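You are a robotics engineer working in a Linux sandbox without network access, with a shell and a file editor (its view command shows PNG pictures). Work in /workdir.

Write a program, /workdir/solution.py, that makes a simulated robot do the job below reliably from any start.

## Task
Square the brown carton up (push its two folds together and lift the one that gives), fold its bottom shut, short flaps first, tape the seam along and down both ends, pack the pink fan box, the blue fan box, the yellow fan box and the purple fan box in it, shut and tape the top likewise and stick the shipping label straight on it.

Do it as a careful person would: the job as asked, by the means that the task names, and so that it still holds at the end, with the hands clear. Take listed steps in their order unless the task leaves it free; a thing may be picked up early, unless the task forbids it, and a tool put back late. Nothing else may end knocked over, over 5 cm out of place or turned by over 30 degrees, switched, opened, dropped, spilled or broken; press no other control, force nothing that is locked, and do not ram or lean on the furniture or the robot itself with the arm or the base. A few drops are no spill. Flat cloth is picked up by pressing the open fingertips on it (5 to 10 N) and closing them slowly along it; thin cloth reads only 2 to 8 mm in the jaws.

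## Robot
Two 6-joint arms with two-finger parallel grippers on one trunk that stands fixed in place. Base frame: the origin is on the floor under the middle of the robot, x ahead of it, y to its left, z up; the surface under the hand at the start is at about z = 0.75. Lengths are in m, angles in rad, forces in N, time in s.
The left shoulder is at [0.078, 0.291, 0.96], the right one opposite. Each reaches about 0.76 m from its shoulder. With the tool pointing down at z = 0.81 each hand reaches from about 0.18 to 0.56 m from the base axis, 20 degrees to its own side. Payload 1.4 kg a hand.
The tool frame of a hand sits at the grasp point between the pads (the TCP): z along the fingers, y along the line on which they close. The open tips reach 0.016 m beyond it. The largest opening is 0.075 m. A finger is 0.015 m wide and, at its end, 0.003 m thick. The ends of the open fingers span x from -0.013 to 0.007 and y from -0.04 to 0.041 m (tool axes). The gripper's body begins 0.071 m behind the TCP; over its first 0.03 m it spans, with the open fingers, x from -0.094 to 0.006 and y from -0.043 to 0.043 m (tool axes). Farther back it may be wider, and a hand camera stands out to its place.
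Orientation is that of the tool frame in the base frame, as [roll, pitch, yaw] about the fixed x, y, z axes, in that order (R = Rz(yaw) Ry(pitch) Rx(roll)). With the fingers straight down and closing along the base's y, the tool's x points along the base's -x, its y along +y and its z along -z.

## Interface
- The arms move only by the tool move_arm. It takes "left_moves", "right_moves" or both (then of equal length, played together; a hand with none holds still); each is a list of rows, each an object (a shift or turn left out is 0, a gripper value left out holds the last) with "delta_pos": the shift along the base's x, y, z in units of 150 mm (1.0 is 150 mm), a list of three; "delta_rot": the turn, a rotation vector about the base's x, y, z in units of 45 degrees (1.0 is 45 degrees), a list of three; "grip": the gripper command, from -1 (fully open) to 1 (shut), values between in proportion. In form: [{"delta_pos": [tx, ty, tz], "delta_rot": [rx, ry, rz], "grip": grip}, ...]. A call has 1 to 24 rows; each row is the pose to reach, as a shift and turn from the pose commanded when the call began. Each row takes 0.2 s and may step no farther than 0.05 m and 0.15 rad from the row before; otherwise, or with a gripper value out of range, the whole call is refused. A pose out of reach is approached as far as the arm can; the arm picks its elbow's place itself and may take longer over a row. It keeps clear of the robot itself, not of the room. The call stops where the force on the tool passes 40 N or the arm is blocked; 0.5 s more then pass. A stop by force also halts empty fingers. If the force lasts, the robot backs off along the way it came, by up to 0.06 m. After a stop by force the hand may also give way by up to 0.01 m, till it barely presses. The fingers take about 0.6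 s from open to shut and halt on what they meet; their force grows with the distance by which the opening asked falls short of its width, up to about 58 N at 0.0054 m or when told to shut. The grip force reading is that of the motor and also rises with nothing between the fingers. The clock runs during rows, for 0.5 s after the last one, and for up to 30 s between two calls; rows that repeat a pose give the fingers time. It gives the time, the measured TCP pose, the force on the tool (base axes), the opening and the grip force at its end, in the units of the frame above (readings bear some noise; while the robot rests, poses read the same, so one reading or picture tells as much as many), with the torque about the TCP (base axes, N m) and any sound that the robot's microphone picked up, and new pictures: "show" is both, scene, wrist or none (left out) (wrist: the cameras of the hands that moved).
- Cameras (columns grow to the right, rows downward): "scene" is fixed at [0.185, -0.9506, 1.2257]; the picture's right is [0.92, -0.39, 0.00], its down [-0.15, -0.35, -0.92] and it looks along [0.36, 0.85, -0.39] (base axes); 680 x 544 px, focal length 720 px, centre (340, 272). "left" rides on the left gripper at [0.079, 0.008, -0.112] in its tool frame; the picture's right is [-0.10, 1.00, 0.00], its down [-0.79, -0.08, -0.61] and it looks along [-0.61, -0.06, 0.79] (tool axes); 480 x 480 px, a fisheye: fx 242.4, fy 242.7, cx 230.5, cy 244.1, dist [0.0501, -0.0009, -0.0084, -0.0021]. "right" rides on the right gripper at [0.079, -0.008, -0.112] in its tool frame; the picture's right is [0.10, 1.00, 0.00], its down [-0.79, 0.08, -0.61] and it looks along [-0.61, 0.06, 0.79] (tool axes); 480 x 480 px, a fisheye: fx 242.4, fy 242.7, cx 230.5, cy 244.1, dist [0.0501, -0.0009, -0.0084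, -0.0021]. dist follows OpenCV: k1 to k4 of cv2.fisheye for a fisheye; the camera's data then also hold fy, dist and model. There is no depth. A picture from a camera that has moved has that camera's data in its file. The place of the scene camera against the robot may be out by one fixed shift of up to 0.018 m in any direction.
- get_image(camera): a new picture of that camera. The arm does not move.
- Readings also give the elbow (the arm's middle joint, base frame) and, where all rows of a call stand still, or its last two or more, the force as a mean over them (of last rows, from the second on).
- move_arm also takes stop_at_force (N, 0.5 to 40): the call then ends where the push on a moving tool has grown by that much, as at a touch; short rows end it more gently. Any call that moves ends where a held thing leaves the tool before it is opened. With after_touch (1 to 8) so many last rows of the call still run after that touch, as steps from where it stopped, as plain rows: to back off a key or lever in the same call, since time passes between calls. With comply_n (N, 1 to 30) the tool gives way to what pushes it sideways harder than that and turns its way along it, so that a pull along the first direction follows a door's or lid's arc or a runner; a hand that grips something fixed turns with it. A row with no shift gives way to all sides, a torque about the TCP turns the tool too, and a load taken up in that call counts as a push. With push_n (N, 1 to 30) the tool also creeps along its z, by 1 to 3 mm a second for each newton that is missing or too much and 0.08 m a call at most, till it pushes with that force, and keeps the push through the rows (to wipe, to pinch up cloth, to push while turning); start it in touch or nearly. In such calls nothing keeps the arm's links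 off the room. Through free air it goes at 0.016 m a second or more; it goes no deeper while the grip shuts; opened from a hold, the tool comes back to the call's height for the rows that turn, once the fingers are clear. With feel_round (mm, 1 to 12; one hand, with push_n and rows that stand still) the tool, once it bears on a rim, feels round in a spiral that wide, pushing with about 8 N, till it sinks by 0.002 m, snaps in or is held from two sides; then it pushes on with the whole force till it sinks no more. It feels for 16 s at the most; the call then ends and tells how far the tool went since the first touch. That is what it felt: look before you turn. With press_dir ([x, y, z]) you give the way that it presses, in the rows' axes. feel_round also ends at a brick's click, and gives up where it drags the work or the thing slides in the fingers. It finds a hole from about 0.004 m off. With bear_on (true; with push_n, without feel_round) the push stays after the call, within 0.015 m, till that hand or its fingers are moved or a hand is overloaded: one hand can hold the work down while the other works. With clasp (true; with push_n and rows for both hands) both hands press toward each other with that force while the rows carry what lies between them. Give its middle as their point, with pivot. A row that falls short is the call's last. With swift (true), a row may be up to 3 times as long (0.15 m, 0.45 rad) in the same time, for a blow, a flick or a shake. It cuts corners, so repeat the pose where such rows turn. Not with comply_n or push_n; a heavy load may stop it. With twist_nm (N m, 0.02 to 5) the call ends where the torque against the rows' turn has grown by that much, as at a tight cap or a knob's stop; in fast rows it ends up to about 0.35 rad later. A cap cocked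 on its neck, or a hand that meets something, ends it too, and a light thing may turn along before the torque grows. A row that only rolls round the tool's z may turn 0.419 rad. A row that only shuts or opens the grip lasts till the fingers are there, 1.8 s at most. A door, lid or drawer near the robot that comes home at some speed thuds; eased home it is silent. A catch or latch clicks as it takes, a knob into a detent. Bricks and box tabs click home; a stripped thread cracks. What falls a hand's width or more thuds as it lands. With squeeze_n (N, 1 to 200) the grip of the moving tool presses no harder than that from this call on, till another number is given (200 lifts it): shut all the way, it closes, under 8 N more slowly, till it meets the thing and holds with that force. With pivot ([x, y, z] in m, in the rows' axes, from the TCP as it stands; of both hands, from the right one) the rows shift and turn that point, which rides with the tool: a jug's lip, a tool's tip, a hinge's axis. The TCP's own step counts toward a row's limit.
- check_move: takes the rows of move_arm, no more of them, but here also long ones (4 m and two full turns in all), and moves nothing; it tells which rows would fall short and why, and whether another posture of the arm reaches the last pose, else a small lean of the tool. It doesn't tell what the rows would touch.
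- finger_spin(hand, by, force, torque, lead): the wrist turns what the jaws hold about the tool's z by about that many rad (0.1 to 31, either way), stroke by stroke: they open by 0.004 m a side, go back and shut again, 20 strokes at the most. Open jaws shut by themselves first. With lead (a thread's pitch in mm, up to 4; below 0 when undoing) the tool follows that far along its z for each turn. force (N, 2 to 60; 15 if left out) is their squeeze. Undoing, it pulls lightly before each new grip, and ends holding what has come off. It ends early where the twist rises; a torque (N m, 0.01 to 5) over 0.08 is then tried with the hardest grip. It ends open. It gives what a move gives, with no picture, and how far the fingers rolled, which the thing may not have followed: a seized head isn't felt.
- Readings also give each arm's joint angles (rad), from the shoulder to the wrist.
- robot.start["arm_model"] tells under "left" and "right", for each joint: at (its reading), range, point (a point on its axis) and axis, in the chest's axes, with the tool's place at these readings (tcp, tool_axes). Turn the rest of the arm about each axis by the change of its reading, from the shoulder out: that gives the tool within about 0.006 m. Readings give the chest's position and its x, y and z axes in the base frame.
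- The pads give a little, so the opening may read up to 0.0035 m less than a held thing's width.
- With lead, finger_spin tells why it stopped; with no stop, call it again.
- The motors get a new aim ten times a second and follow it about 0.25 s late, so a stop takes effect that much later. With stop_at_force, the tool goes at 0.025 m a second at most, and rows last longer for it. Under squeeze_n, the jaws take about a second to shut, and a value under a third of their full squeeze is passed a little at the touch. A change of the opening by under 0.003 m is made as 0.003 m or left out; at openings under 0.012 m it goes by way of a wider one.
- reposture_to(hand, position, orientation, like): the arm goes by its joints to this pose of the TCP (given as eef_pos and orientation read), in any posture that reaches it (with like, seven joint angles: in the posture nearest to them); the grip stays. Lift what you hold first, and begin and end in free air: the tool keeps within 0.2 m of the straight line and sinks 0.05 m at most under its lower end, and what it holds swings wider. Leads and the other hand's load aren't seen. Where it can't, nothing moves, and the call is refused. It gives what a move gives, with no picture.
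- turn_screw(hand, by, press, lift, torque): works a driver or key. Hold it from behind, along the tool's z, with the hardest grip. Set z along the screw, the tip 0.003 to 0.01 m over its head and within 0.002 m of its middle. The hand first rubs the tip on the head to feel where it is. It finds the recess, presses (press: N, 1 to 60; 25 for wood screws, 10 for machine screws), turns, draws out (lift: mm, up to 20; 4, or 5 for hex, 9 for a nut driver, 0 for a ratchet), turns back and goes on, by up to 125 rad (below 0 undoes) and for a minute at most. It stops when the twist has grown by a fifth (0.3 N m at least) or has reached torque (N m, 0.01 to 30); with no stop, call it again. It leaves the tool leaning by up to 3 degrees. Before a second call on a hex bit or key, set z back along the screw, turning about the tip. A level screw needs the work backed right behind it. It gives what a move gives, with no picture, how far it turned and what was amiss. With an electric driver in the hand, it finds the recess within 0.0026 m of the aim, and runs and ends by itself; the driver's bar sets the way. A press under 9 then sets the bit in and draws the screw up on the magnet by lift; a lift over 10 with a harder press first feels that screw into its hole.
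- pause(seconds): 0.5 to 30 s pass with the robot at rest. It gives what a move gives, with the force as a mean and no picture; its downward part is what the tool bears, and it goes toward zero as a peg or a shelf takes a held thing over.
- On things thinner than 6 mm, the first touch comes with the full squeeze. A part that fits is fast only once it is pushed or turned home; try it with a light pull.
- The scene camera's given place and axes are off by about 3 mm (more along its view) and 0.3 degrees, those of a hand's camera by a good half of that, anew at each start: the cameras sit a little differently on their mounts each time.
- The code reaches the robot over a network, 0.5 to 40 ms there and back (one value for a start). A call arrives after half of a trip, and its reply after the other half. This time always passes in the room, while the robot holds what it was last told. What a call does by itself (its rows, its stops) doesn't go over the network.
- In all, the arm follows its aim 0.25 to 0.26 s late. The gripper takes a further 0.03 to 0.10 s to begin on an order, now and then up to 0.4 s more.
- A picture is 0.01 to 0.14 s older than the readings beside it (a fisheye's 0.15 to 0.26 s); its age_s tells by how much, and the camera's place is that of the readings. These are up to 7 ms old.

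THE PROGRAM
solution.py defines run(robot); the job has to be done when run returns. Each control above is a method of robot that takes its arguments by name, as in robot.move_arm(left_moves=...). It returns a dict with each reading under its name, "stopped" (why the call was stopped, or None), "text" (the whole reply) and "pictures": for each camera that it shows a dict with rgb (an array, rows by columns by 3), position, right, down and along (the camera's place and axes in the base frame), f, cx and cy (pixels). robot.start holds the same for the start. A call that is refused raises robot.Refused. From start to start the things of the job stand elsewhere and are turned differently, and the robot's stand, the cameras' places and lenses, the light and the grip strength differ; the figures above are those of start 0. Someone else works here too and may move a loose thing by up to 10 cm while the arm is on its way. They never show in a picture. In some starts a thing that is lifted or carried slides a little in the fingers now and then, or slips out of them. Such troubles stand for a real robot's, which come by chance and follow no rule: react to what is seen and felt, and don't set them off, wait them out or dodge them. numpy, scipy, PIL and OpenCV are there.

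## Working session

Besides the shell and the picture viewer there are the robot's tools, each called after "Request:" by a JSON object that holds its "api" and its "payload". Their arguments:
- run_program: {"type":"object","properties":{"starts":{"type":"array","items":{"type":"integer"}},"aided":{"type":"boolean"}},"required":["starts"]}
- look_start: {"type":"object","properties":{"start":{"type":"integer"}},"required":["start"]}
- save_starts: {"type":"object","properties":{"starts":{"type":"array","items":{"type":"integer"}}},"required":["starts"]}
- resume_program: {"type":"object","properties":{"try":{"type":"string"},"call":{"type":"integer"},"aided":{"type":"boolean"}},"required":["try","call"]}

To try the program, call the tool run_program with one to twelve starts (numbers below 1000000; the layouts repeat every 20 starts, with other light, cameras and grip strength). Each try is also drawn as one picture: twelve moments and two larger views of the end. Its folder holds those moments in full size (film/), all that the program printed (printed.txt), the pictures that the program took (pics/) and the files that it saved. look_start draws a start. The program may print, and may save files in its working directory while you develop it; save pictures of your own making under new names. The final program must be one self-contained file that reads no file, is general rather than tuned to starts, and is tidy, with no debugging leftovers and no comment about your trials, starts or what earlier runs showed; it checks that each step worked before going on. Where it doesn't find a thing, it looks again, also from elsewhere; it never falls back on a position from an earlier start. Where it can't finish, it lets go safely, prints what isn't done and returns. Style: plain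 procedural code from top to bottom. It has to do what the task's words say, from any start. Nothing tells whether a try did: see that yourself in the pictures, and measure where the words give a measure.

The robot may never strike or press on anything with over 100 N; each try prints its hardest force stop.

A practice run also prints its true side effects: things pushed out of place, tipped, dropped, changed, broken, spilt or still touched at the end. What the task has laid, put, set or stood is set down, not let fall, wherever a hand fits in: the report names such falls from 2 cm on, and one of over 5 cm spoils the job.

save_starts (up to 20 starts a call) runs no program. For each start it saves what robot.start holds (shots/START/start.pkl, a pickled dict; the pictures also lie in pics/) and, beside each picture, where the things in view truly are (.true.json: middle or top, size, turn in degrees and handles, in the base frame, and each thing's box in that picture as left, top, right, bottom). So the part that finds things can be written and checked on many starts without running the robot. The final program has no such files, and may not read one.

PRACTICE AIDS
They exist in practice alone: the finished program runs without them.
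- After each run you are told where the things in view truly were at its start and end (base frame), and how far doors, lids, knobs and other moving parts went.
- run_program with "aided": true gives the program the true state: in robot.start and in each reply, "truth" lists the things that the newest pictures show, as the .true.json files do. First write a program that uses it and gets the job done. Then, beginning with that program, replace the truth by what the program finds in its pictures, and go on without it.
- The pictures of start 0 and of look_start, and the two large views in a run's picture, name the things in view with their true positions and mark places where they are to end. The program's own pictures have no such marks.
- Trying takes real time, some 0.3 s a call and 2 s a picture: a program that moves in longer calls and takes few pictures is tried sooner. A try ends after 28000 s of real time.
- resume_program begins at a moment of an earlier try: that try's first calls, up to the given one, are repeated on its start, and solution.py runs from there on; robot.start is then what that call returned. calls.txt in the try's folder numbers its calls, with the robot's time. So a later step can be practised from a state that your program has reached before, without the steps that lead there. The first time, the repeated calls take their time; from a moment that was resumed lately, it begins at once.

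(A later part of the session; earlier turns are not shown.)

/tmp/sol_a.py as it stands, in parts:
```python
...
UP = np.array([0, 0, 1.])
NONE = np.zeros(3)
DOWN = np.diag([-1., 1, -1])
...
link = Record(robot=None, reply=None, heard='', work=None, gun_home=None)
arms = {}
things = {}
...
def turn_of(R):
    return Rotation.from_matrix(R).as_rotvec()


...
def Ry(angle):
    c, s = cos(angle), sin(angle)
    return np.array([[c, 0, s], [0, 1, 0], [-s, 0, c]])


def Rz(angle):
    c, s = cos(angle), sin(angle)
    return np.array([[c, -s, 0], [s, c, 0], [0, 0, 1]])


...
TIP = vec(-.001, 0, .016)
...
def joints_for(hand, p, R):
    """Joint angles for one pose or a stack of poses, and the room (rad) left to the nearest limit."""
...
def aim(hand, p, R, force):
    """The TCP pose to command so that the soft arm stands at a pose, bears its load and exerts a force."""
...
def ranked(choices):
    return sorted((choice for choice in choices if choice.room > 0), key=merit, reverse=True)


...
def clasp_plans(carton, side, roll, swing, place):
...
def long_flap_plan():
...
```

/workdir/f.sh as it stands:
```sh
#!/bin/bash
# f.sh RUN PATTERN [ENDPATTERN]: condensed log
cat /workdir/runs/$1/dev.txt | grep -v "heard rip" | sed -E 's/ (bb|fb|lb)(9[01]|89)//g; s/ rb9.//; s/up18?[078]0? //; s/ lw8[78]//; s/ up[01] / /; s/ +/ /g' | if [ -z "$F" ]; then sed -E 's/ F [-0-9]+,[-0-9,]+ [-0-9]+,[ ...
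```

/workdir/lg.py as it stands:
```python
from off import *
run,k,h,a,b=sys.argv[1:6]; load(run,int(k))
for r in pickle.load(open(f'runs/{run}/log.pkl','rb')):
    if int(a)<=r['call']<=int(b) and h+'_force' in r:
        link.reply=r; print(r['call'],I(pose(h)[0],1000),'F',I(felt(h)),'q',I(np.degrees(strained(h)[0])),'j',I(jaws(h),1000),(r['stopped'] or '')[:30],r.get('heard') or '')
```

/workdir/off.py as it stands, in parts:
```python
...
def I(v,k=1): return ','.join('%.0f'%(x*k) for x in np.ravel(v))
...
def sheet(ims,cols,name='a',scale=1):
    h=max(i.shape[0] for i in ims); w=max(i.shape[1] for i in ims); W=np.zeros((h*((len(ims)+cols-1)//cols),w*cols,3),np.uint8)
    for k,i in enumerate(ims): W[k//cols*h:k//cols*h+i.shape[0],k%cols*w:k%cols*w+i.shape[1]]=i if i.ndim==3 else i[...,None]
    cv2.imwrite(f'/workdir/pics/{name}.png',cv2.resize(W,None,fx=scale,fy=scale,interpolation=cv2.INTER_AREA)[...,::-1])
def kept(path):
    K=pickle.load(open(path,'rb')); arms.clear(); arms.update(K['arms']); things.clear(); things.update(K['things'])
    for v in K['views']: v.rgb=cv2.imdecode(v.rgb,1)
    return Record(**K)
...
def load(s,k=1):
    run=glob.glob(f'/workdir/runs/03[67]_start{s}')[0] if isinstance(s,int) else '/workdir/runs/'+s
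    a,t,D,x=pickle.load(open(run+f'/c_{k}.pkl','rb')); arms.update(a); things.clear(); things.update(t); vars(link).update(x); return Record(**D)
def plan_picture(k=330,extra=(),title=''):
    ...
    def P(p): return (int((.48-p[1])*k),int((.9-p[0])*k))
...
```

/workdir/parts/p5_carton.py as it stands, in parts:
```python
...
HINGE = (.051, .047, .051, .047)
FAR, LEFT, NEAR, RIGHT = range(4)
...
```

View /workdir/pics/a.png

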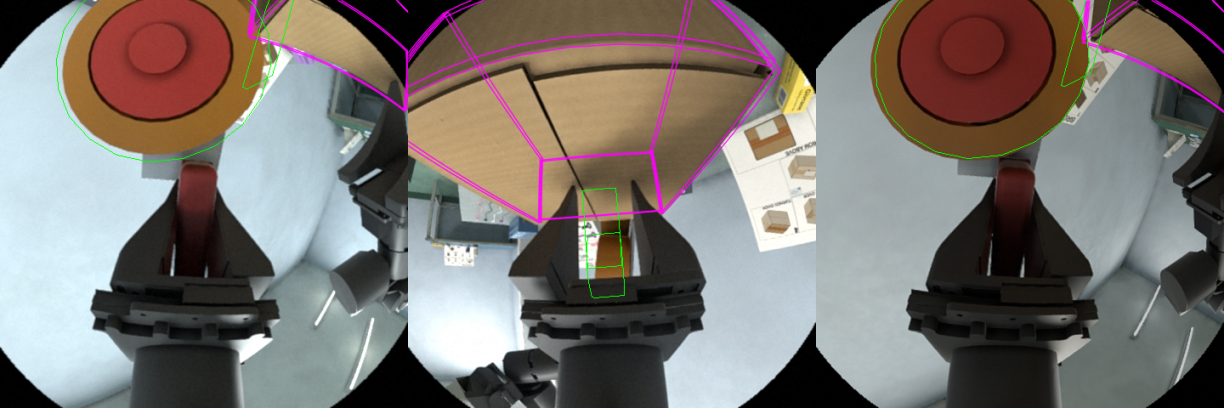

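```bash
cd /workdir && grep -h " hold " runs/06[56]*/dev.txt | cut -d' ' -f3-6 | sort | uniq -c | tr '\n' ' '; echo; python3 lg.py 066_start107 7 left 220 224; python3 lg.py 066_start117 12 left 690 692; for s in 108 113 114; do echo "-- $s"; F=1 W=125 ./f.sh 066_start$s "== 11" "TROUBLE" | sed -E 's/ C [-0-9]+,[-0-9]+,[0-9]+ (y[-0-9]+)\/0 (up2)?/ /; s/; the com.*//' | grep -B3 -m1 -A1 STOP; done;  grep -h STOP runs/066*/dev.txt | sed -E 's/#[0-9]+ STOP stopped in row [0-9]+//; s/; the comm.*//' | sort | uniq -c
```

```text
      2 ('-20', -115, 68, 30)       1 ('-20', -123, 60, 30)       4 ('-20', -123, 68, 30)       5 ('-20', -131, 60, 30)       2 ('-20', -131, 60, 60)       7 ('-20', -131, 68, 30)       3 ('-20', -131, 68, 60)       1 ('-55', -123, 68, 30)       1 ('15', -123, 68, 30)       1 ('15', -131, 60, 60)       1 ('15', -140, 68, 60)       1 ('50', -115, 68, 30)       1 ('50', -123, 60, 30)       3 ('50', -123, 68, 60)       1 ('50', -131, 68, 60)       1 ('50', -140, 60, 60)       1 ('85', -115, 68, 60)       1 ('85', -123, 52, 30)       1 ('85', -123, 60, 30)       3 ('85', -123, 60, 60) 
220 363,-114,959 F 1,-1,1 q -54,28,76,41,2,-5 j 42  
221 466,-133,971 F 2,-1,0 q -34,38,78,6,-45,-8 j 1  
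222 462,-137,952 F 0,-0,0 q -34,40,82,-1,-47,-9 j 1 stopped in row 15 (left hand): 
223 462,-135,947 F -0,-0,0 q -34,40,82,0,-46,-9 j 1  
224 462,-135,947 F 0,1,-0 q -34,40,82,0,-46,-9 j 1  rip, rip, rip
690 468,-138,887 F -1,1,0 q -35,44,90,-14,-37,-14 j 2  
691 471,-142,870 F 1,-1,0 q -35,47,91,-21,-38,-14 j 2 stopped in row 18 (left hand): 
692 469,-140,864 F 0,-1,0 q -35,47,91,-20,-38,-14 j 2  
-- 108
#837 0 108 d12,-1,2 d-7,8,-3 bt90 ft-55 lt98 rt91 F 2,1,7 -0,0,16
#839 free d13,-2,4 d1,3,-6 bt90 ft-55 lt90 rt91 F 0,1,19 -0,-0,-1
#839 fold right (0.01, (30, 42), (-15, -15), 150) 47
#842 STOP stopped in row 2 (left hand): the arm was blocked (hand on something outside)
#843 TROUBLE a flap is jammed shut_top:1652 fold:1544
-- 113
#584 prop d-3,-8,0 d-6,13,-6 ft-53 lt98 rt92 F -0,-1,5 -0,2,13
#585 0 103 d-2,-6,-1 d-7,14,-7 ft-53 lt98 rt115 F 2,-3,4 -4,4,13
#589 3 198 d-4,-9,5 d-8,13,-7 ft-53 lt98 rt126 F 4,-6,8 -7,8,13
#590 STOP stopped in row 3 (left hand): the arm was blocked (hand on something outside)
#591 TROUBLE a flap is jammed shut_top:1641 fold:1544
-- 114
#769 prop d1,-10,-1 d-7,12,-5 ft-55 lt98 rt94 F 0,-0,3 -0,2,11
#770 0 84 d2,-2,-8 d-8,12,-5 ft-55 lt98 rt124 F 1,-2,2 -2,3,14
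#774 3 188 d3,-11,6 d-8,12,-5 ft-55 lt98 rt126 F 6,-5,8 -6,6,13
#775 STOP stopped in row 3 (left hand): the arm was blocked (hand on something outside)
#776 TROUBLE a flap is jammed shut_top:1641 fold:1544
     17  (left hand): the arm was blocked (hand on something outside)
      4  (left hand): the held thing left the tool
      1  (right hand): the force on the tool passed its limit at 40 N (the readings are from after the stop)
      5  (right hand): the held thing left the tool
```

```bash
cd /workdir && for d in runs/066_start{113,114,115,117,102,105,107,108}; do echo -n "${d##*start}: "; grep -A1 " in d" $d/dev.txt | grep -v "^--" | awk '$2=="in"{printf "%s ",$4} $2=="again"{printf "(%s %s) ",$5,$6}'; echo; done; python3 - <<'E'
from off import *
def dev(h,p,R,f):
    a,b=aim(h,p,R,f),aim(h,p,R,NONE); qa,qb=[joints_for(h,x[0]+x[1]@TIP,x[1])[0] for x in (a,b)]
    return '%.0fmm %.2frad'%(1000*np.linalg.norm(a[0]-b[0]),np.linalg.norm(turn_of(a[1]@b[1].T))),I(qa-qb,100)
for s,k,H in ((107,7,(-.02,-123,68,30)),(117,12,(-.02,-115,68,30)),(117,12,(-.02,-131,68,30)),(107,7,(-.02,-131,68,30)),(114,7,(.05,-123,68,60))):
    load(f'066_start{s}',k); c=things['carton']; along,turn,lean,twist=H
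    print(s,H,dev('left',c.at+c.R@[.066,along,HINGE[FAR]+.008],c.R@Rz(turn)@Ry(-lean)@Rz(twist)@DOWN,-13*UP))
load('066_start108',11); P=long_flap_plan(); c=things['carton']
for f in (0,-3,-6): print(dev('left',*P.left.poses[-1][:2],-16*UP+f*c.R[:,0]))
load('066_start117',12); print('straddle',dev('left',*arms['left'].goal))
E
```

```text
113: d1,1,6 (0.66 4,5,-0) d2,9,2 (0.55 4,15,-2) d-2,11,5 (0.79 -6,6,1) d1,-0,1 (0.76 2,6,-1) 
114: d-1,2,6 (0.69 1,6,-0) d1,7,6 (0.56 -1,9,-1) d-4,8,3 (0.68 -2,9,-0) d1,-1,1 (0.81 3,6,-0) 
115: d0,1,0 (0.60 5,6,-2) d-1,5,5 (0.56 -6,9,1) d1,7,10 (0.77 -0,4,0) d3,-1,5 (0.62 2,4,-1) 
117: d3,-1,2 (0.72 8,9,-1) d-1,5,4 (0.65 -3,13,0) d-2,8,5 (0.69 -4,4,1) d1,-0,1 (0.83 3,4,-0) 
102: d0,2,1 (0.71 5,7,0) d1,6,2 (0.57 1,12,1) d1,13,7 (0.80 -1,10,0) d-0,0,5 (0.76 2,3,0) 
105: d-2,2,1 (0.69 -6,-1,0) d1,6,5 (0.59 -3,9,-0) d-2,5,4 (0.79 -5,-0,1) d1,-0,1 (0.76 1,2,1) 
107: d1,-1,2 (0.76 4,3,1) d-1,6,7 (0.79 -1,9,0) d-1,6,4 (0.84 -1,2,1) d0,2,2 (0.82 2,3,1) 
108: d-0,-0,0 (0.60 5,6,-0) d-0,5,4 (0.71 -1,9,0) d-1,6,4 (0.67 -1,2,-1) d1,1,4 (0.75 1,3,1) 
107 (-0.02, -123, 68, 30) ('115mm 0.36rad', '0,10,7,20,10,3')
117 (-0.02, -115, 68, 30) ('129mm 0.39rad', '0,10,7,23,8,3')
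117 (-0.02, -131, 68, 30) ('109mm 0.32rad', '-0,10,6,16,13,3')
107 (-0.02, -131, 68, 30) ('106mm 0.33rad', '0,10,6,17,13,3')
114 (0.05, -123, 68, 60) ('94mm 0.30rad', '0,9,6,16,14,5')
('122mm 0.39rad', '0,11,8,19,5,1')
('123mm 0.40rad', '-2,11,8,20,-2,-0')
('128mm 0.42rad', '-5,11,8,21,-7,-2')
straddle ('116mm 0.36rad', '0,11,7,18,-0,0')
```

```bash
cd /workdir && for d in runs/066_start*; do grep -B1 -A1 "held thing" $d/dev.txt | cut -c1-60 | sed "s/^/${d##*start} /" ; done | grep -v " --" | head -30; tail -4 runs/066_start118/dev.txt | cut -c1-100; ls runs/066_start118 | tail -4;  W=100 ./f.sh 066_start116 " top " | head -18
```

```text
107 #444 pick gun 0,-0,1 0,-1,1 30
107 #446 STOP stopped in row 6 (right hand): the held thing left
107 #450 again gun 1 0.80 -45,-45,6
108 #746 pick purple -4,1,-5 0,0,0 35
108 #748 STOP stopped in row 6 (left hand): the held thing left 
108 #751 again purple 1 0.80 -2,0,2
110 #409 pick gun 0,1,-0 -0,0,1 22
110 #413 STOP stopped in row 13 (right hand): the held thing lef
110 #417 again gun 1 0.00 194,128,-285
113 #426 pick blue 1,0,2 0,-1,1 37
113 #428 STOP stopped in row 6 (right hand): the held thing left
113 #431 again blue 1 0.60 -0,2,-4
114 #452 pick pink 2,-1,1 0,0,-1 17
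114 #455 STOP stopped in row 20 (left hand): the held thing left
114 #458 again pink 1 0.75 2,5,-175
114 #468 pick pink -0,1,0 -1,-0,0 18
114 #470 STOP stopped in row 6 (left hand): the held thing left 
114 #479 again pink 1 0.80 37,74,71
114 #682 pick purple 1,0,0 -2,-0,1 18
114 #685 STOP stopped in row 12 (left hand): the held thing left
114 #688 again purple 1 0.79 6,10,-169
114 #718 pick purple 1,-0,-0 1,0,1 20
114 #720 STOP stopped in row 6 (right hand): the held thing left
114 #723 again purple 1 0.98 2,9,181
119 #79 pick yellow -1,-0,-1 1,1,1 8
119 #81 STOP stopped in row 6 (right hand): the held thing left 
119 #90 again yellow 1 0.64 87,-227,-297
#787 plan (15, -1) 35 20 452,-137,856 26
#804 label -4,-3,-0 0.96 452,-137,939 -138 21 922,956
#808 TROUBLE the controller broke the call off; the robot may have moved stick_label:2127 rest:868 t
#815 !! left hand ou  8 (row 8: the arm can't take that pose from this posture; short by 0.029 m and
k0804_label.pkl
pics
printed.txt
solution.py
#288 top 152 0,0,-0
#289 turn 46.0 (0, 0)
#289 clasp 13 ((-60, -40, 45), '0,-35,0') ((165, 27, 0), '0,-35,0') 0.002
#295 [1] 0.5 1 -1,-1,3 1,-2,-3 C 402,-120,802 y-111/0 old
#296 [1] 7.0 -2 -2,-3,3 0,-1,-3 C 402,-120,802 y-111/0 old
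#297 [2] 7.0 -2 -6,0,-11 -0,1,-3 C 401,-118,824 y-110/11 up11 old
#298 [3, 4, 5, 6] 7.0 -3 -3,2,-7 4,-0,-1 C 378,-160,826 y-133/11 up12 old
#299 [7] 7.0 -4 -2,-1,5 2,1,0 C 378,-161,802 y-133/0 old
#308 seen 371,-159,803 y46 s92 0,0,0,0 0.97 C 381,-160,802 y-135/0
#308 turn 46.0 (0, 0)
#308 clasp 18 ((105, 34, 0), '0,35,0') ((-30, -40, -90), '0,35,0') 0.075
#314 [1] 0.5 -4 -3,-1,0 0,1,0 C 381,-160,802 y-135/0 old
#315 [1] 7.0 -4 -2,-2,2 -0,1,1 C 380,-160,802 y-134/0 old
#316 [2] 7.0 -3 -5,-0,-4 -1,-0,-4 C 376,-162,838 y-133/-16 up16 old
#317 [3, 4, 5, 6] 7.0 -3 -5,1,-5 1,0,-4 C 376,-162,838 y-133/-16 up16 old
#318 [7] 7.0 -4 -3,-1,5 1,1,3 C 380,-160,802 y-134/-0 old
#328 seen 371,-158,803 y46 s93 0,0,0,0 0.96 C 380,-159,802 y-134/0
#328 turn 46.0 (0, 0)
```

```bash
cd /workdir && cat > v.py <<'E'
from off import *
load('066_start116',8); K=kept(glob.glob('runs/066_start116/k0308*')[0]); c=things['carton']; print(link.work)
for yaw in (33,36,40,46):
  for side in (LEFT,FAR):
    P=ranked(clasp_plans(c,side,0,yaw-c.angle,link.work[:2])); print(yaw,side,[(I(p.room,1000),I(p.bonus,1000)) for p in P[:2]],I(max([p.room for p in P]+[0]),1000))
a=plan_picture(360,title=116)
load('066_start119',10); b=plan_picture(360,title=119); print(things['pink'].place,things['table'].near)
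load('066_start119',1); print(things['pink'].place); c=plan_picture(360,title=119)
sheet([a,c,b],3)
E
rm -f pics/a.png; python3 v.py; grep -n "pink\|yellow\|==" runs/066_start119/dev.txt | cut -d: -f2- | cut -c1-70 | head -24
```

```text
[ 0.37 -0.16 32.  ]
33 1 [] 0
33 0 [] 0
36 1 [] 0
36 0 [('5', '-26'), ('6', '-31')] 6
40 1 [] 0
40 0 [('17', '-23'), ('1', '-8')] 17
46 1 [] 0
46 0 [('18', '-5'), ('9', '0')] 26
[ 0.209  0.094 31.127] 0.16
[  0.282   0.074 -13.134]
#0 == 0 survey t=0
#49 == 1 make_room t=127
#52 again pink 1 0.85 1,-1,-1
#55 pick pink -0,0,-0 0,0,1 6
#62 down pink 220,100,30 -4,-5,3 -1,0,0
#66 again pink 1 0.24 29,20,4
#68 again pink 2 0.22 -3,-0,2
#70 again pink 3 0.37 -11,-6,1
#75 again yellow 1 0.63 -1,2,1
#79 pick yellow -1,-0,-1 1,1,1 8
#90 again yellow 1 0.64 87,-227,-297
#92 again yellow 2 0.62 85,-227,-126
#96 again yellow 1 0.63 4,-0,7
#99 again yellow 1 0.63 0,0,0
#104 pick yellow -2,-1,-2 2,0,-0 8
#110 down yellow 445,100,0 -2,2,1 -2,-3,-2
#114 again yellow 1 0.64 -0,3,-0
#116 == 2 square_up t=238
#201 == 3 ready_table t=386
#203 == 4 stand_up t=394
#222 == 5 short_bottom t=431
#266 == 6 fold_long_flaps t=514
#292 == 7 seal t=550
#456 == 8 flip t=880
```

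View /workdir/pics/a.png

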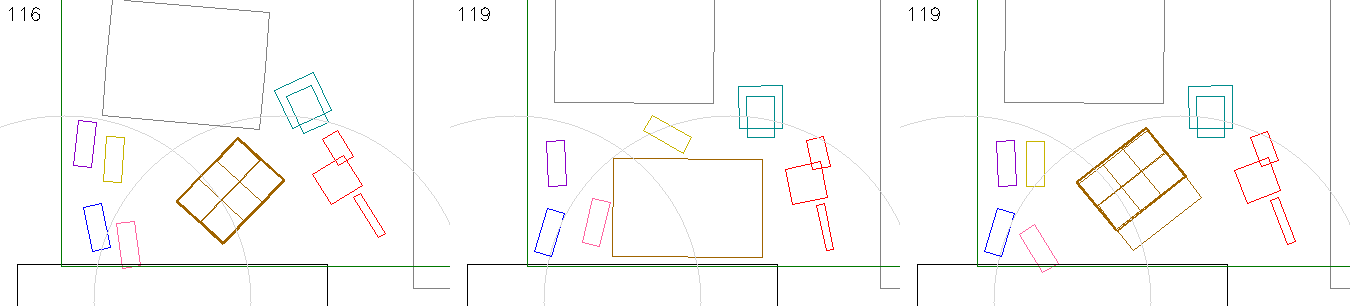

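```bash
cd /workdir; ls parts; wc parts/p*.py; cat parts/p0_head.py parts/p1_arm.py
```

```text
dev.py
p0_head.py
p1_arm.py
p2_cam.py
p3_see.py
p4_things.py
p5_carton.py
p6_clasp.py
p7_flaps.py
p8_tape.py
p9_pack.py
pa_label.py
pz_run.py
    97    293   2191 parts/p0_head.py
   412   2647  19272 parts/p1_arm.py
   145    994   7901 parts/p2_cam.py
   189   1181   9455 parts/p3_see.py
   320   1789  14051 parts/p4_things.py
   172   1101   8531 parts/p5_carton.py
   147    908   7330 parts/p6_clasp.py
   171   1059   8581 parts/p7_flaps.py
   168   1077   8122 parts/p8_tape.py
   231   1201   9955 parts/p9_pack.py
    96    668   5295 parts/pa_label.py
    65    237   2088 parts/pz_run.py
  2213  13155 102772 total
"""Erects a flat carton, tapes its bottom, packs four fan boxes, tapes its top and labels it.

Lengths are in m and forces in N. Joint angles are in rad, all other angles in degrees.
A pose is (position, axes); the pose of a hand is that of the point between its fingertips.
"""
from itertools import product
from types import SimpleNamespace as Record

import cv2
import numpy as np
from scipy import sparse
from scipy.spatial.transform import Rotation

HANDS = ('left', 'right')
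SIDE = {'left': 1, 'right': -1}
OTHER = {'left': 'right', 'right': 'left'}
TABLE = .75
UP = np.array([0, 0, 1.])
NONE = np.zeros(3)
DOWN = np.diag([-1., 1, -1])

BOX = np.array([.125, .05, .04])
FEEDER = np.array([.118, .12, .075])
FLAT_TOP = .013

link = Record(robot=None, reply=None, heard='', work=None, gun_home=None)
arms = {}
things = {}


class Stuck(Exception):
    """A step cannot be finished."""


def attempts(what, count=6):
    """Counts the tries at a step, and gives up after the last one."""
    yield from range(count)
    raise Stuck('failed to ' + what)


# ---------------------------------------------------------------- geometry

def vec(*values):
    return np.array(values, float)


def unit(v):
    return np.asarray(v, float) / np.linalg.norm(v, axis=-1, keepdims=True)


def turned(rotation_vector):
    return cv2.Rodrigues(np.asarray(rotation_vector, float))[0]


def turn_of(R):
    return Rotation.from_matrix(R).as_rotvec()


def sin(angle):
    return np.sin(np.radians(angle))


def cos(angle):
    return np.cos(np.radians(angle))


def Rx(angle):
    c, s = cos(angle), sin(angle)
    return np.array([[1, 0, 0], [0, c, -s], [0, s, c]])


def Ry(angle):
    c, s = cos(angle), sin(angle)
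    return np.array([[c, 0, s], [0, 1, 0], [-s, 0, c]])


def Rz(angle):
    c, s = cos(angle), sin(angle)
    return np.array([[c, -s, 0], [s, c, 0], [0, 0, 1]])


def heading(v):
    return np.degrees(np.arctan2(v[1], v[0]))


def wrapped(angle, period=360):
    return (angle + period / 2) % period - period / 2


def shifted(pose, shift):
    return (pose[0] + shift, *pose[1:])


def block(centre, R, size):
    return np.asarray(centre, float), R, np.asarray(size, float) / 2


# ---------------------------------------------------------------- the arms: kinematics and shape

SHOULDER = {'left': vec(.06, .3, .96), 'right': vec(.06, -.3, .96)}
UPPER, FORE, FORE_BEND, WRIST = .264, .2523, .2402, .0739
TIP = vec(-.001, 0, .016)
HAND = vec(.0442, 0, .1665) + TIP
LOW = vec(-2.5, -1.536, .035, -1.536, -1.536, -2.059)
HIGH = vec(2.5, 2.059, 3.054, 1.536, 1.536, 2.059)
STIFFNESS = vec(80, 80, 80, 10, 10, 10)
SWEEP = vec(.4, .4, .35, .25, .2, .12)
LENS = {hand: vec(.079, .008 * SIDE[hand], -.112) - TIP for hand in HANDS}
WIDEST = .075
APART = .035

FINGER = np.array([(x, thick / 2, z, thick / 2 + .001)
                   for z, back, thick in ((-.003, -.009, .004), (-.016, -.014, .008), (-.031, -.024, .011),
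                                          (-.046, -.036, .015), (-.061, -.052, .019), (-.078, -.082, .022))
                   for x in np.linspace(back, .008 - thick / 2, 2 + int(-back / .025))])
BODY = np.array([(x, y, -.098, .012) for x in (-.069, -.043, -.017) for y in (-.032, .032)]
                + [(-.043, 0, z, .031) for z in (-.121, -.151, -.1825)]
                + [(x, 0, -.134, .01) for x in (0, .025, .05)] + [(.089, 0, -.138, .022)])
FINGERTIPS = np.r_[np.tile(FINGER[:, 2] > -.02, 2), np.zeros(len(BODY) + 17, bool)]
BETWEEN_FINGERS = Record(balls=FINGER * [1, 0, 1, 1])
FIXED = [block([0, 0, .835], np.eye(3), [.33, .86, .07]), block([-.04, 0, 1.2], np.eye(3), [.08, .08, .8])]
TABLE_TOP = block([.6, 0, TABLE - .05], np.eye(3), [1, 3, .1])


def joints_for(hand, p, R):
    """Joint angles for one pose or a stack of poses, and the room (rad) left to the nearest limit."""
    w = p - R @ HAND - SHOULDER[hand]
    yaw = np.arctan2(w[..., 1], w[..., 0])
    c, s = np.cos(yaw)[..., None], np.sin(yaw)[..., None]
    out, side = c * R[..., 0, :] + s * R[..., 1, :], c * R[..., 1, :] - s * R[..., 0, :]
    dip = np.arctan2(-R[..., 2, 2], out[..., 2])
    off_axis = np.hypot(w[..., 0], w[..., 1])
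    r = off_axis - .02 - WRIST * np.cos(dip)
    z = w[..., 2] + WRIST * np.sin(dip)
    d = np.hypot(r, z)
    lift = np.pi / 2 - np.arctan2(z, r) - np.arccos(np.clip((UPPER ** 2 + d * d - FORE ** 2) / (2 * UPPER * d), -1, 1))
    elbow = np.pi + FORE_BEND - np.arccos(np.clip((UPPER ** 2 + FORE ** 2 - d * d) / (2 * UPPER * FORE), -1, 1))
    q = np.stack([yaw, lift, elbow, dip + np.pi / 2 - lift - elbow, np.arcsin(np.clip(side[..., 2], -1, 1)),
                  np.arctan2(side[..., 0], side[..., 1])], -1)
    return q, np.minimum(np.minimum(q - LOW, HIGH - q).min(-1), np.minimum(UPPER + FORE - d, off_axis - .09) * 10)


def hand_at(hand, q):
    """The pose for joint angles, and the Jacobian (rows: shift, turn)."""
    yaw, lift, elbow, pitch, swing, roll = q
    out, side = vec(np.cos(yaw), np.sin(yaw), 0), vec(-np.sin(yaw), np.cos(yaw), 0)
    angles = vec(lift, lift + elbow - FORE_BEND, lift + elbow + pitch, lift + elbow + pitch + np.pi / 2)[:, None]
    upper, fore, ahead, under = np.sin(angles) * out + np.cos(angles) * UP
    joints = SHOULDER[hand] + np.cumsum([NONE, .02 * out, UPPER * upper, FORE * fore, WRIST * ahead, NONE], axis=0)
    z = np.cos(swing) * ahead + np.sin(swing) * side
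    across = np.cos(swing) * side - np.sin(swing) * ahead
    R = np.array([np.cos(roll) * under + np.sin(roll) * across, np.cos(roll) * across - np.sin(roll) * under, z]).T
    p = joints[-1] + R @ HAND
    axes = np.array([UP, side, side, side, -under, z])
    return p, R, np.vstack([np.cross(axes, p - joints).T, axes.T])


def own_weight(q):
    """The torque that the arm's weight puts on each joint."""
    lift, elbow, pitch, swing = q[1:5]
    ahead = lift + elbow + pitch
    wrist = (.855 + .574 * np.cos(swing)) * np.sin(ahead)
    fore = wrist + 4.54 * np.sin(lift + elbow - FORE_BEND)
    return vec(0, fore + 7.46 * np.sin(lift), fore, wrist, .574 * np.sin(swing) * np.cos(ahead), 0)


def error_terms(torque):
    """What the joint readings miss grows with these terms: an offset, flex and backlash."""
    return np.array([np.ones(6), torque, np.tanh(torque / .2)])


def arm_shape(hand, q, opening, load=None):
    """Balls (x, y, z, radius) of the load, fingers, hand, forearm and upper arm for each row of joint angles."""
    yaw, lift, elbow, pitch, swing, roll = np.atleast_2d(q).T[:, :, None]
    out = np.cos(yaw) * [1, 0, 0] + np.sin(yaw) * [0, 1, 0]
    side = np.cos(yaw) * [0, 1, 0] - np.sin(yaw) * [1, 0, 0]

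    def way(angle):
        return np.sin(angle) * out + np.cos(angle) * UP

    root = SHOULDER[hand] + .02 * out
    fore_end = root + UPPER * way(lift) + FORE * way(lift + elbow - FORE_BEND)
    ahead, under = way(lift + elbow + pitch), way(lift + elbow + pitch + np.pi / 2)
    z = np.cos(swing) * ahead + np.sin(swing) * side
    across = np.cos(swing) * side - np.sin(swing) * ahead
    axes = np.stack([np.cos(roll) * under + np.sin(roll) * across, np.cos(roll) * across - np.sin(roll) * under, z], 1)
    own = np.vstack([np.zeros((0, 4)) if load is None else load.balls]
                    + [(FINGER + [0, opening / 2, 0, 0]) * [1, s, 1, 1] for s in (-1, 1)] + [BODY])
    wrist = fore_end + WRIST * ahead
    at = np.concatenate([wrist[:, None] + (own[:, :3] + HAND) @ axes,
                         np.stack([wrist - .05 * under, wrist - .04 * ahead - .02 * under, fore_end], 1),
                         fore_end[:, None] - np.linspace(.045, .245, 6)[:, None] * way(lift + elbow)[:, None],
                         root[:, None] + np.linspace(UPPER, 0, 7)[:, None] * way(lift)[:, None],
                         (root - .02 * out - .05 * UP)[:, None]], 1)
    radius = np.r_[own[:, 3], .033, .03, .037, [.033] * 6, [.038] * 7, .045]
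    return np.concatenate([at, np.broadcast_to(radius[:, None], at.shape[:2] + (1,))], 2)


def gap_to_blocks(balls, blocks):
    gap = np.ones(balls.shape[:-2])
    for centre, R, half in blocks:
        d = np.abs((balls[..., :3] - centre) @ R) - half
        outside = np.sqrt((np.maximum(d, 0) ** 2).sum(-1)) + np.minimum(d.max(-1), 0)
        gap = np.minimum(gap, (outside - balls[..., 3]).min(-1))
    return gap


def gap_between(a, b):
    square = ((a[..., :3] ** 2).sum(-1)[..., :, None] + (b[..., :3] ** 2).sum(-1)[..., None, :]
              - 2 * a[..., :3] @ np.swapaxes(b[..., :3], -1, -2))
    return (np.sqrt(np.maximum(square, 0)) - a[..., :, None, 3] - b[..., None, :, 3]).min((-1, -2))


def gap_to_robot(balls):
    """The gap between an arm and its own links or the trunk."""
    return np.min([gap_to_blocks(balls[:, :-2], FIXED), gap_between(balls[:, :-17], balls[:, -8:]),
                   gap_between(balls[:, :-24], balls[:, -14:-8]) + .01,
                   gap_between(balls[:, -18:-17], balls[:, -14:-8]) + .015], axis=0)


# ---------------------------------------------------------------- the arms: readings and moves

def reading(hand):
    R = Rotation.from_euler('xyz', link.reply[hand + '_orientation']).as_matrix()
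    return np.array(link.reply[hand + '_eef_pos']), R


def strained(hand):
    """The joint angles as read, and the torques that the world puts on the joints."""
    tcp, R = reading(hand)
    q = joints_for(hand, tcp + R @ TIP, R)[0]
    force = felt(hand)
    moment = link.reply[hand + '_moment'] - np.cross(R @ TIP, force)
    return q, hand_at(hand, q)[2].T @ np.r_[force, moment] * (np.linalg.norm(force) > 2)


def read_joints(hand):
    """The joint angles as read, and the terms of their error."""
    q, torque = strained(hand)
    return q, error_terms(own_weight(q) + torque)


def corrected(hand, q, terms):
    """The true pose for joint readings, and the Jacobian."""
    arm = arms[hand]
    p, R, J = hand_at(hand, q + (arm.errors * terms).sum(0))
    tilt = turned(arm.base[3:])
    return SHOULDER[hand] + arm.base[:3] + tilt @ (p - SHOULDER[hand]), tilt @ R, J


def pose(hand):
    return corrected(hand, *read_joints(hand))[:2]


def felt(hand):
    return np.array(link.reply[hand + '_force'], float)


def jaws(hand):
    return link.reply[hand + '_gripper_width']


def holds(hand, load):
    return .7 * load.width <= jaws(hand) < load.width + .006


def shape_now(hand):
    return arm_shape(hand, joints_for(hand, *pose(hand))[0], jaws(hand), arms[hand].load)


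def resync(hand):
    """Works out what a hand is commanded to do from where it is and what it feels."""
    arm = arms[hand]
    q, torque = strained(hand)
    p, R, _ = hand_at(hand, q - torque / STIFFNESS)
    force = -felt(hand) * torque.any() - (arm.load.weight if arm.load else 0) * UP
    arm.sent, arm.goal, arm.trim = (p - R @ TIP, R), (*pose(hand), force), NONE


def connect(robot):
    link.robot, link.reply = robot, robot.start
    things.clear()
    for hand in HANDS:
        arms[hand] = Record(errors=USUAL_ERRORS.copy(), base=USUAL_BASE, mount=np.zeros(6), load=None, taken=None)
        resync(hand)


def aim(hand, p, R, force):
    """The TCP pose to command so that the soft arm stands at a pose, bears its load and exerts a force."""
    arm = arms[hand]
    back = turned(-arm.base[3:])
    q = joints_for(hand, SHOULDER[hand] + back @ (p + arm.trim - SHOULDER[hand] - arm.base[:3]), back @ R)[0]
    wrench = np.r_[force, NONE]
    if arm.load:
        lift = arm.load.weight * UP
        wrench = np.r_[force + lift, np.cross(R @ arm.load.point, force) + np.cross(R @ arm.load.centre, lift)]
    torque = hand_at(hand, q)[2].T @ wrench
    q = q + torque / STIFFNESS - (arm.errors * error_terms(own_weight(q) - torque)).sum(0)
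    p, R, _ = hand_at(hand, np.clip(q, LOW + .01, HIGH - .01))
    return p - R @ TIP, R


def commanded_shape(hand, p, R, force=NONE):
    """The arm as it would stand if nothing held it back; the robot keeps these shapes of its arms apart."""
    tcp, R = aim(hand, p, R, force)
    return arm_shape(hand, joints_for(hand, tcp + R @ TIP, R)[0], .02)[0]


def recover(halted, moved):
    """A stop slackens the arms. A hand that was only holding something down presses on it again."""
    pressing = {hand: arms[hand].goal for hand in halted if hand not in moved and arms[hand].goal[2][2] < -10}
    wait(1)
    for hand in halted:
        resync(hand)
    if pressing:
        move(.006, **pressing)


def send(goals, grip=None, show=None, **options):
    """Plays rows of (position, axes, force) for each hand. Tells whether they all ran."""
    count = len(next(iter(goals.values())))
    for first in range(0, count, 24):
        call, last = dict(options), {}
        for hand, rows in goals.items():
            p0, R0 = arms[hand].sent
            aims = [aim(hand, *row) for row in rows[first:first + 24]]
            jaw = {'grip': float(np.clip(1 - 2 * grip[hand] / WIDEST, -1, 1))} if hand in (grip or {}) else {}
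            call[hand + '_moves'] = [dict(jaw, delta_pos=((p - p0) / .15).tolist(),
                                          delta_rot=(turn_of(R @ R0.T) / (np.pi / 4)).tolist()) for p, R in aims]
            last[hand] = aims[-1], rows[first:first + 24][-1]
        if show and first + 24 >= count:
            call['show'] = show
        link.reply = link.robot.move_arm(**call)
        link.heard += link.reply.get('heard') or ''
        for hand in goals:
            arms[hand].sent, arms[hand].goal = last[hand]
        short = [line for line in link.reply['text'].split('\n') if 'out of reach' in line]
        halted = [hand for hand in HANDS if link.reply['stopped'] or any(line.startswith(hand) for line in short)]
        for hand in HANDS:
            if arms[hand].load and not holds(hand, arms[hand].load):
                arms[hand].load = None
                halted.append(hand)
        if halted:
            recover(halted, goals)
            return False
    return True


def blend(a, b, share):
    return a[0] + (b[0] - a[0]) * share, turned(turn_of(b[1] @ a[1].T) * share) @ a[1], a[2] + (b[2] - a[2]) * share


def stride(a, b, step):
    """The length of the row from one pose to the next, as a share of what is allowed."""
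    return max(np.linalg.norm(b[0] - a[0]) / step, np.linalg.norm(turn_of(b[1] @ a[1].T)) / min(.145, .03 + step * 3))


def move(step=.03, hold=0, grip=None, show=None, squeeze=None, **ways):
    """Moves the named hands together along straight lines through poses, each with an optional force to exert."""
    ways = {hand: way if isinstance(way, list) else [way] for hand, way in ways.items()}
    ways = {hand: [arms[hand].goal] + [(*goal, NONE)[:3] for goal in way] for hand, way in ways.items()}
    for hand, way in ways.items():
        if any(joints_for(hand, p, R)[1] < -.15 for p, R, _ in way[1:]):
            raise Stuck('the %s hand cannot reach that far' % hand)
    rows, sent = {hand: [] for hand in ways}, {hand: arms[hand].sent for hand in ways}
    for leg in range(len(next(iter(ways.values()))) - 1):
        count = 1
        while True:
            part = {hand: [blend(*way[leg:leg + 2], (i + 1) / count) for i in range(count)] for hand, way in ways.items()}
            aims = {hand: [aim(hand, *row) for row in [ways[hand][leg]] + part[hand]] for hand in ways}
            longest = max(stride(a, b, step) for line in aims.values() for a, b in zip(line, line[1:]))
            if longest <= 1 and all(stride(sent[hand], aims[hand][1], .049) <= 1 for hand in ways) or count > 200:
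                break
            count = max(count + 1, int(np.ceil(count * longest)))
        for hand in ways:
            rows[hand] += part[hand]
            sent[hand] = aims[hand][-1]
    rows = {hand: line + line[-1:] * hold for hand, line in rows.items()}
    return send(rows, grip, show, **({'squeeze_n': squeeze} if squeeze else {}))


def set_jaws(squeeze=None, **openings):
    return move(grip=openings, squeeze=squeeze, **{hand: arms[hand].goal for hand in openings})


def wait(seconds):
    link.reply = link.robot.pause(seconds=seconds)


def settle(*hands):
    """Makes up for what hands in free air have come to rest off their goals."""
    for _ in range(3):
        off = {hand: arms[hand].goal[0] - pose(hand)[0] for hand in hands}
        off = {hand: miss for hand, miss in off.items() if .0015 < np.linalg.norm(miss) < .02}
        if not off:
            return
        for hand in off:
            arms[hand].trim = np.clip(arms[hand].trim + off[hand] * .8, -.01, .01)
        move(**{hand: arms[hand].goal for hand in off})


def behind(hand):
    return np.linalg.norm(arms[hand].goal[0] - pose(hand)[0])


def route(hand, goal, blocks, opening):
    """A clear way to a pose as rows of joint angles, found by growing two random trees toward each other."""
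    ends = np.array([joints_for(hand, *end[:2])[0] for end in (arms[hand].goal, goal)])
    neighbour = shape_now(OTHER[hand])

    def gaps(q):
        balls = arm_shape(hand, q, opening, arms[hand].load or BETWEEN_FINGERS)
        wrist_out = np.sin(q[:, 1:4].cumsum(1) - [0, FORE_BEND, 0]) @ [UPPER, FORE, WRIST]
        return np.min([gap_to_blocks(balls, blocks + [TABLE_TOP]), gap_between(balls, neighbour) - .015,
                       gap_to_robot(balls) + .008, wrist_out - .07], axis=0)

    def line(a, b):
        return np.linspace(a, b, int(np.linalg.norm((b - a) * SWEEP) / .015) + 2)

    def clear(a, b):
        q = line(a, b)
        away = np.linalg.norm((q[:, None] - ends) * SWEEP, axis=2)
        return (gaps(q) > np.minimum(room, (at_ends + .15 * away).min(1) - .004)).all()

    at_ends, room = gaps(ends), .02
    if clear(*ends):
        return line(*ends)
    chance = np.random.default_rng(0)
    trees, found = [[[ends[0]]], [[ends[1]]]], []
    for n in range(2000):
        room = room if found else np.interp(n, [300, 1500], [.02, .004])
        mine, theirs = trees[n % 2], trees[1 - n % 2]
        way = mine[int(len(mine) * chance.random() ** 2)]
        q = way[-1] + (ends[1 - n % 2] - way[-1]) * chance.random() / 2
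        q = q + chance.normal(0, chance.choice([.02, .05, .09]), 6) / SWEEP
        q = np.clip(q, LOW + [0, 0, .5, .08, .15, .08], HIGH - [0, 0, .1, .08, .15, .08])
        if clear(way[-1], q):
            mine.append(way + [q])
            for rest in sorted(theirs, key=lambda other: np.linalg.norm((other[-1] - q) * SWEEP))[:3]:
                if clear(q, rest[-1]):
                    found.append((mine[-1] + rest[::-1])[::1 - 2 * (n % 2)])
        if len(found) > 12:
            break
    if not found:
        raise Stuck('there is no clear way for the %s hand' % hand)
    best = min(found, key=lambda way: np.linalg.norm(np.diff(way, axis=0) * SWEEP, axis=1).sum())
    return np.vstack([best[:1]] + [line(a, b)[1:] for a, b in zip(best, best[1:])])


def travel(hand, goal, opening=None, step=.04, blocks=None):
    """Takes a hand through free air to a pose, around all that is known to stand about. It halts if its load slips."""
    load = arms[hand].load
    for _ in attempts('move the %s arm' % hand, 3):
        q = route(hand, goal, obstacles() if blocks is None else blocks, max(jaws(hand), opening or 0))
        fine = [(*hand_at(hand, a + (b - a) * s)[:2], NONE) for a, b in zip(q, q[1:]) for s in (0, .33, .67)]
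        fine.append((*goal[:2], NONE))
        if arms[hand].goal[2].any():
            move(**{hand: arms[hand].goal[:2]})
        rows = fine[:1]
        for now, then in zip(fine[1:], fine[2:]):
            if stride(rows[-1], then, step) > .95:
                rows.append(now)
        if send({hand: rows + fine[-1:]}, None if opening is None else {hand: opening}):
            if load or behind(hand) < .02:
                return
            recover([hand], [hand])
        if arms[hand].load is not load:
            return


def option(hand, poses, blocks, opening=0., load=None, **details):
    """One way of using a hand: its poses, its balls in them, and the room (m) that they leave it."""
    q, room = joints_for(hand, np.array([p[0] for p in poses]), np.array([p[1] for p in poses]))
    choice = Record(hand=hand, poses=poses, opening=opening, room=(room.min() - .04) / 8, balls=None, bonus=0)
    vars(choice).update(details)
    if choice.room > 0:
        choice.balls = balls = arm_shape(hand, q, opening, load)
        choice.room = min(choice.room, gap_to_blocks(balls, blocks).min(), gap_to_blocks(balls[:, -30:], [TABLE_TOP]).min())
    if choice.room > 0:
        wrist = gap_to_blocks(balls[:, -17:-16], blocks + [TABLE_TOP]).min() - .015
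        choice.room = min(choice.room, wrist, gap_to_robot(balls).min())
    return choice


def merit(choice):
    return min(choice.room, .03) + choice.bonus


def ranked(choices):
    return sorted((choice for choice in choices if choice.room > 0), key=merit, reverse=True)


def pairings(lefts, rights, most=40):
    """Ways of using both hands at once that keep the arms apart."""
    pairs = []
    for left, right in product(ranked(lefts)[:most], ranked(rights)[:most]):
        both = min(len(left.poses), len(right.poses))
        apart = gap_between(left.balls[:both, -30:], right.balls[:both, -30:]).min() - APART
        pairs.append(Record(left=left, right=right, room=min(left.room, right.room, apart),
                            bonus=left.bonus + right.bonus + (min(left.room, .03) + min(right.room, .03)) / 10))
    return pairs


def best_of(choices, what):
    for choice in ranked(choices):
        return choice
    raise Stuck('there is no room to ' + what)
```

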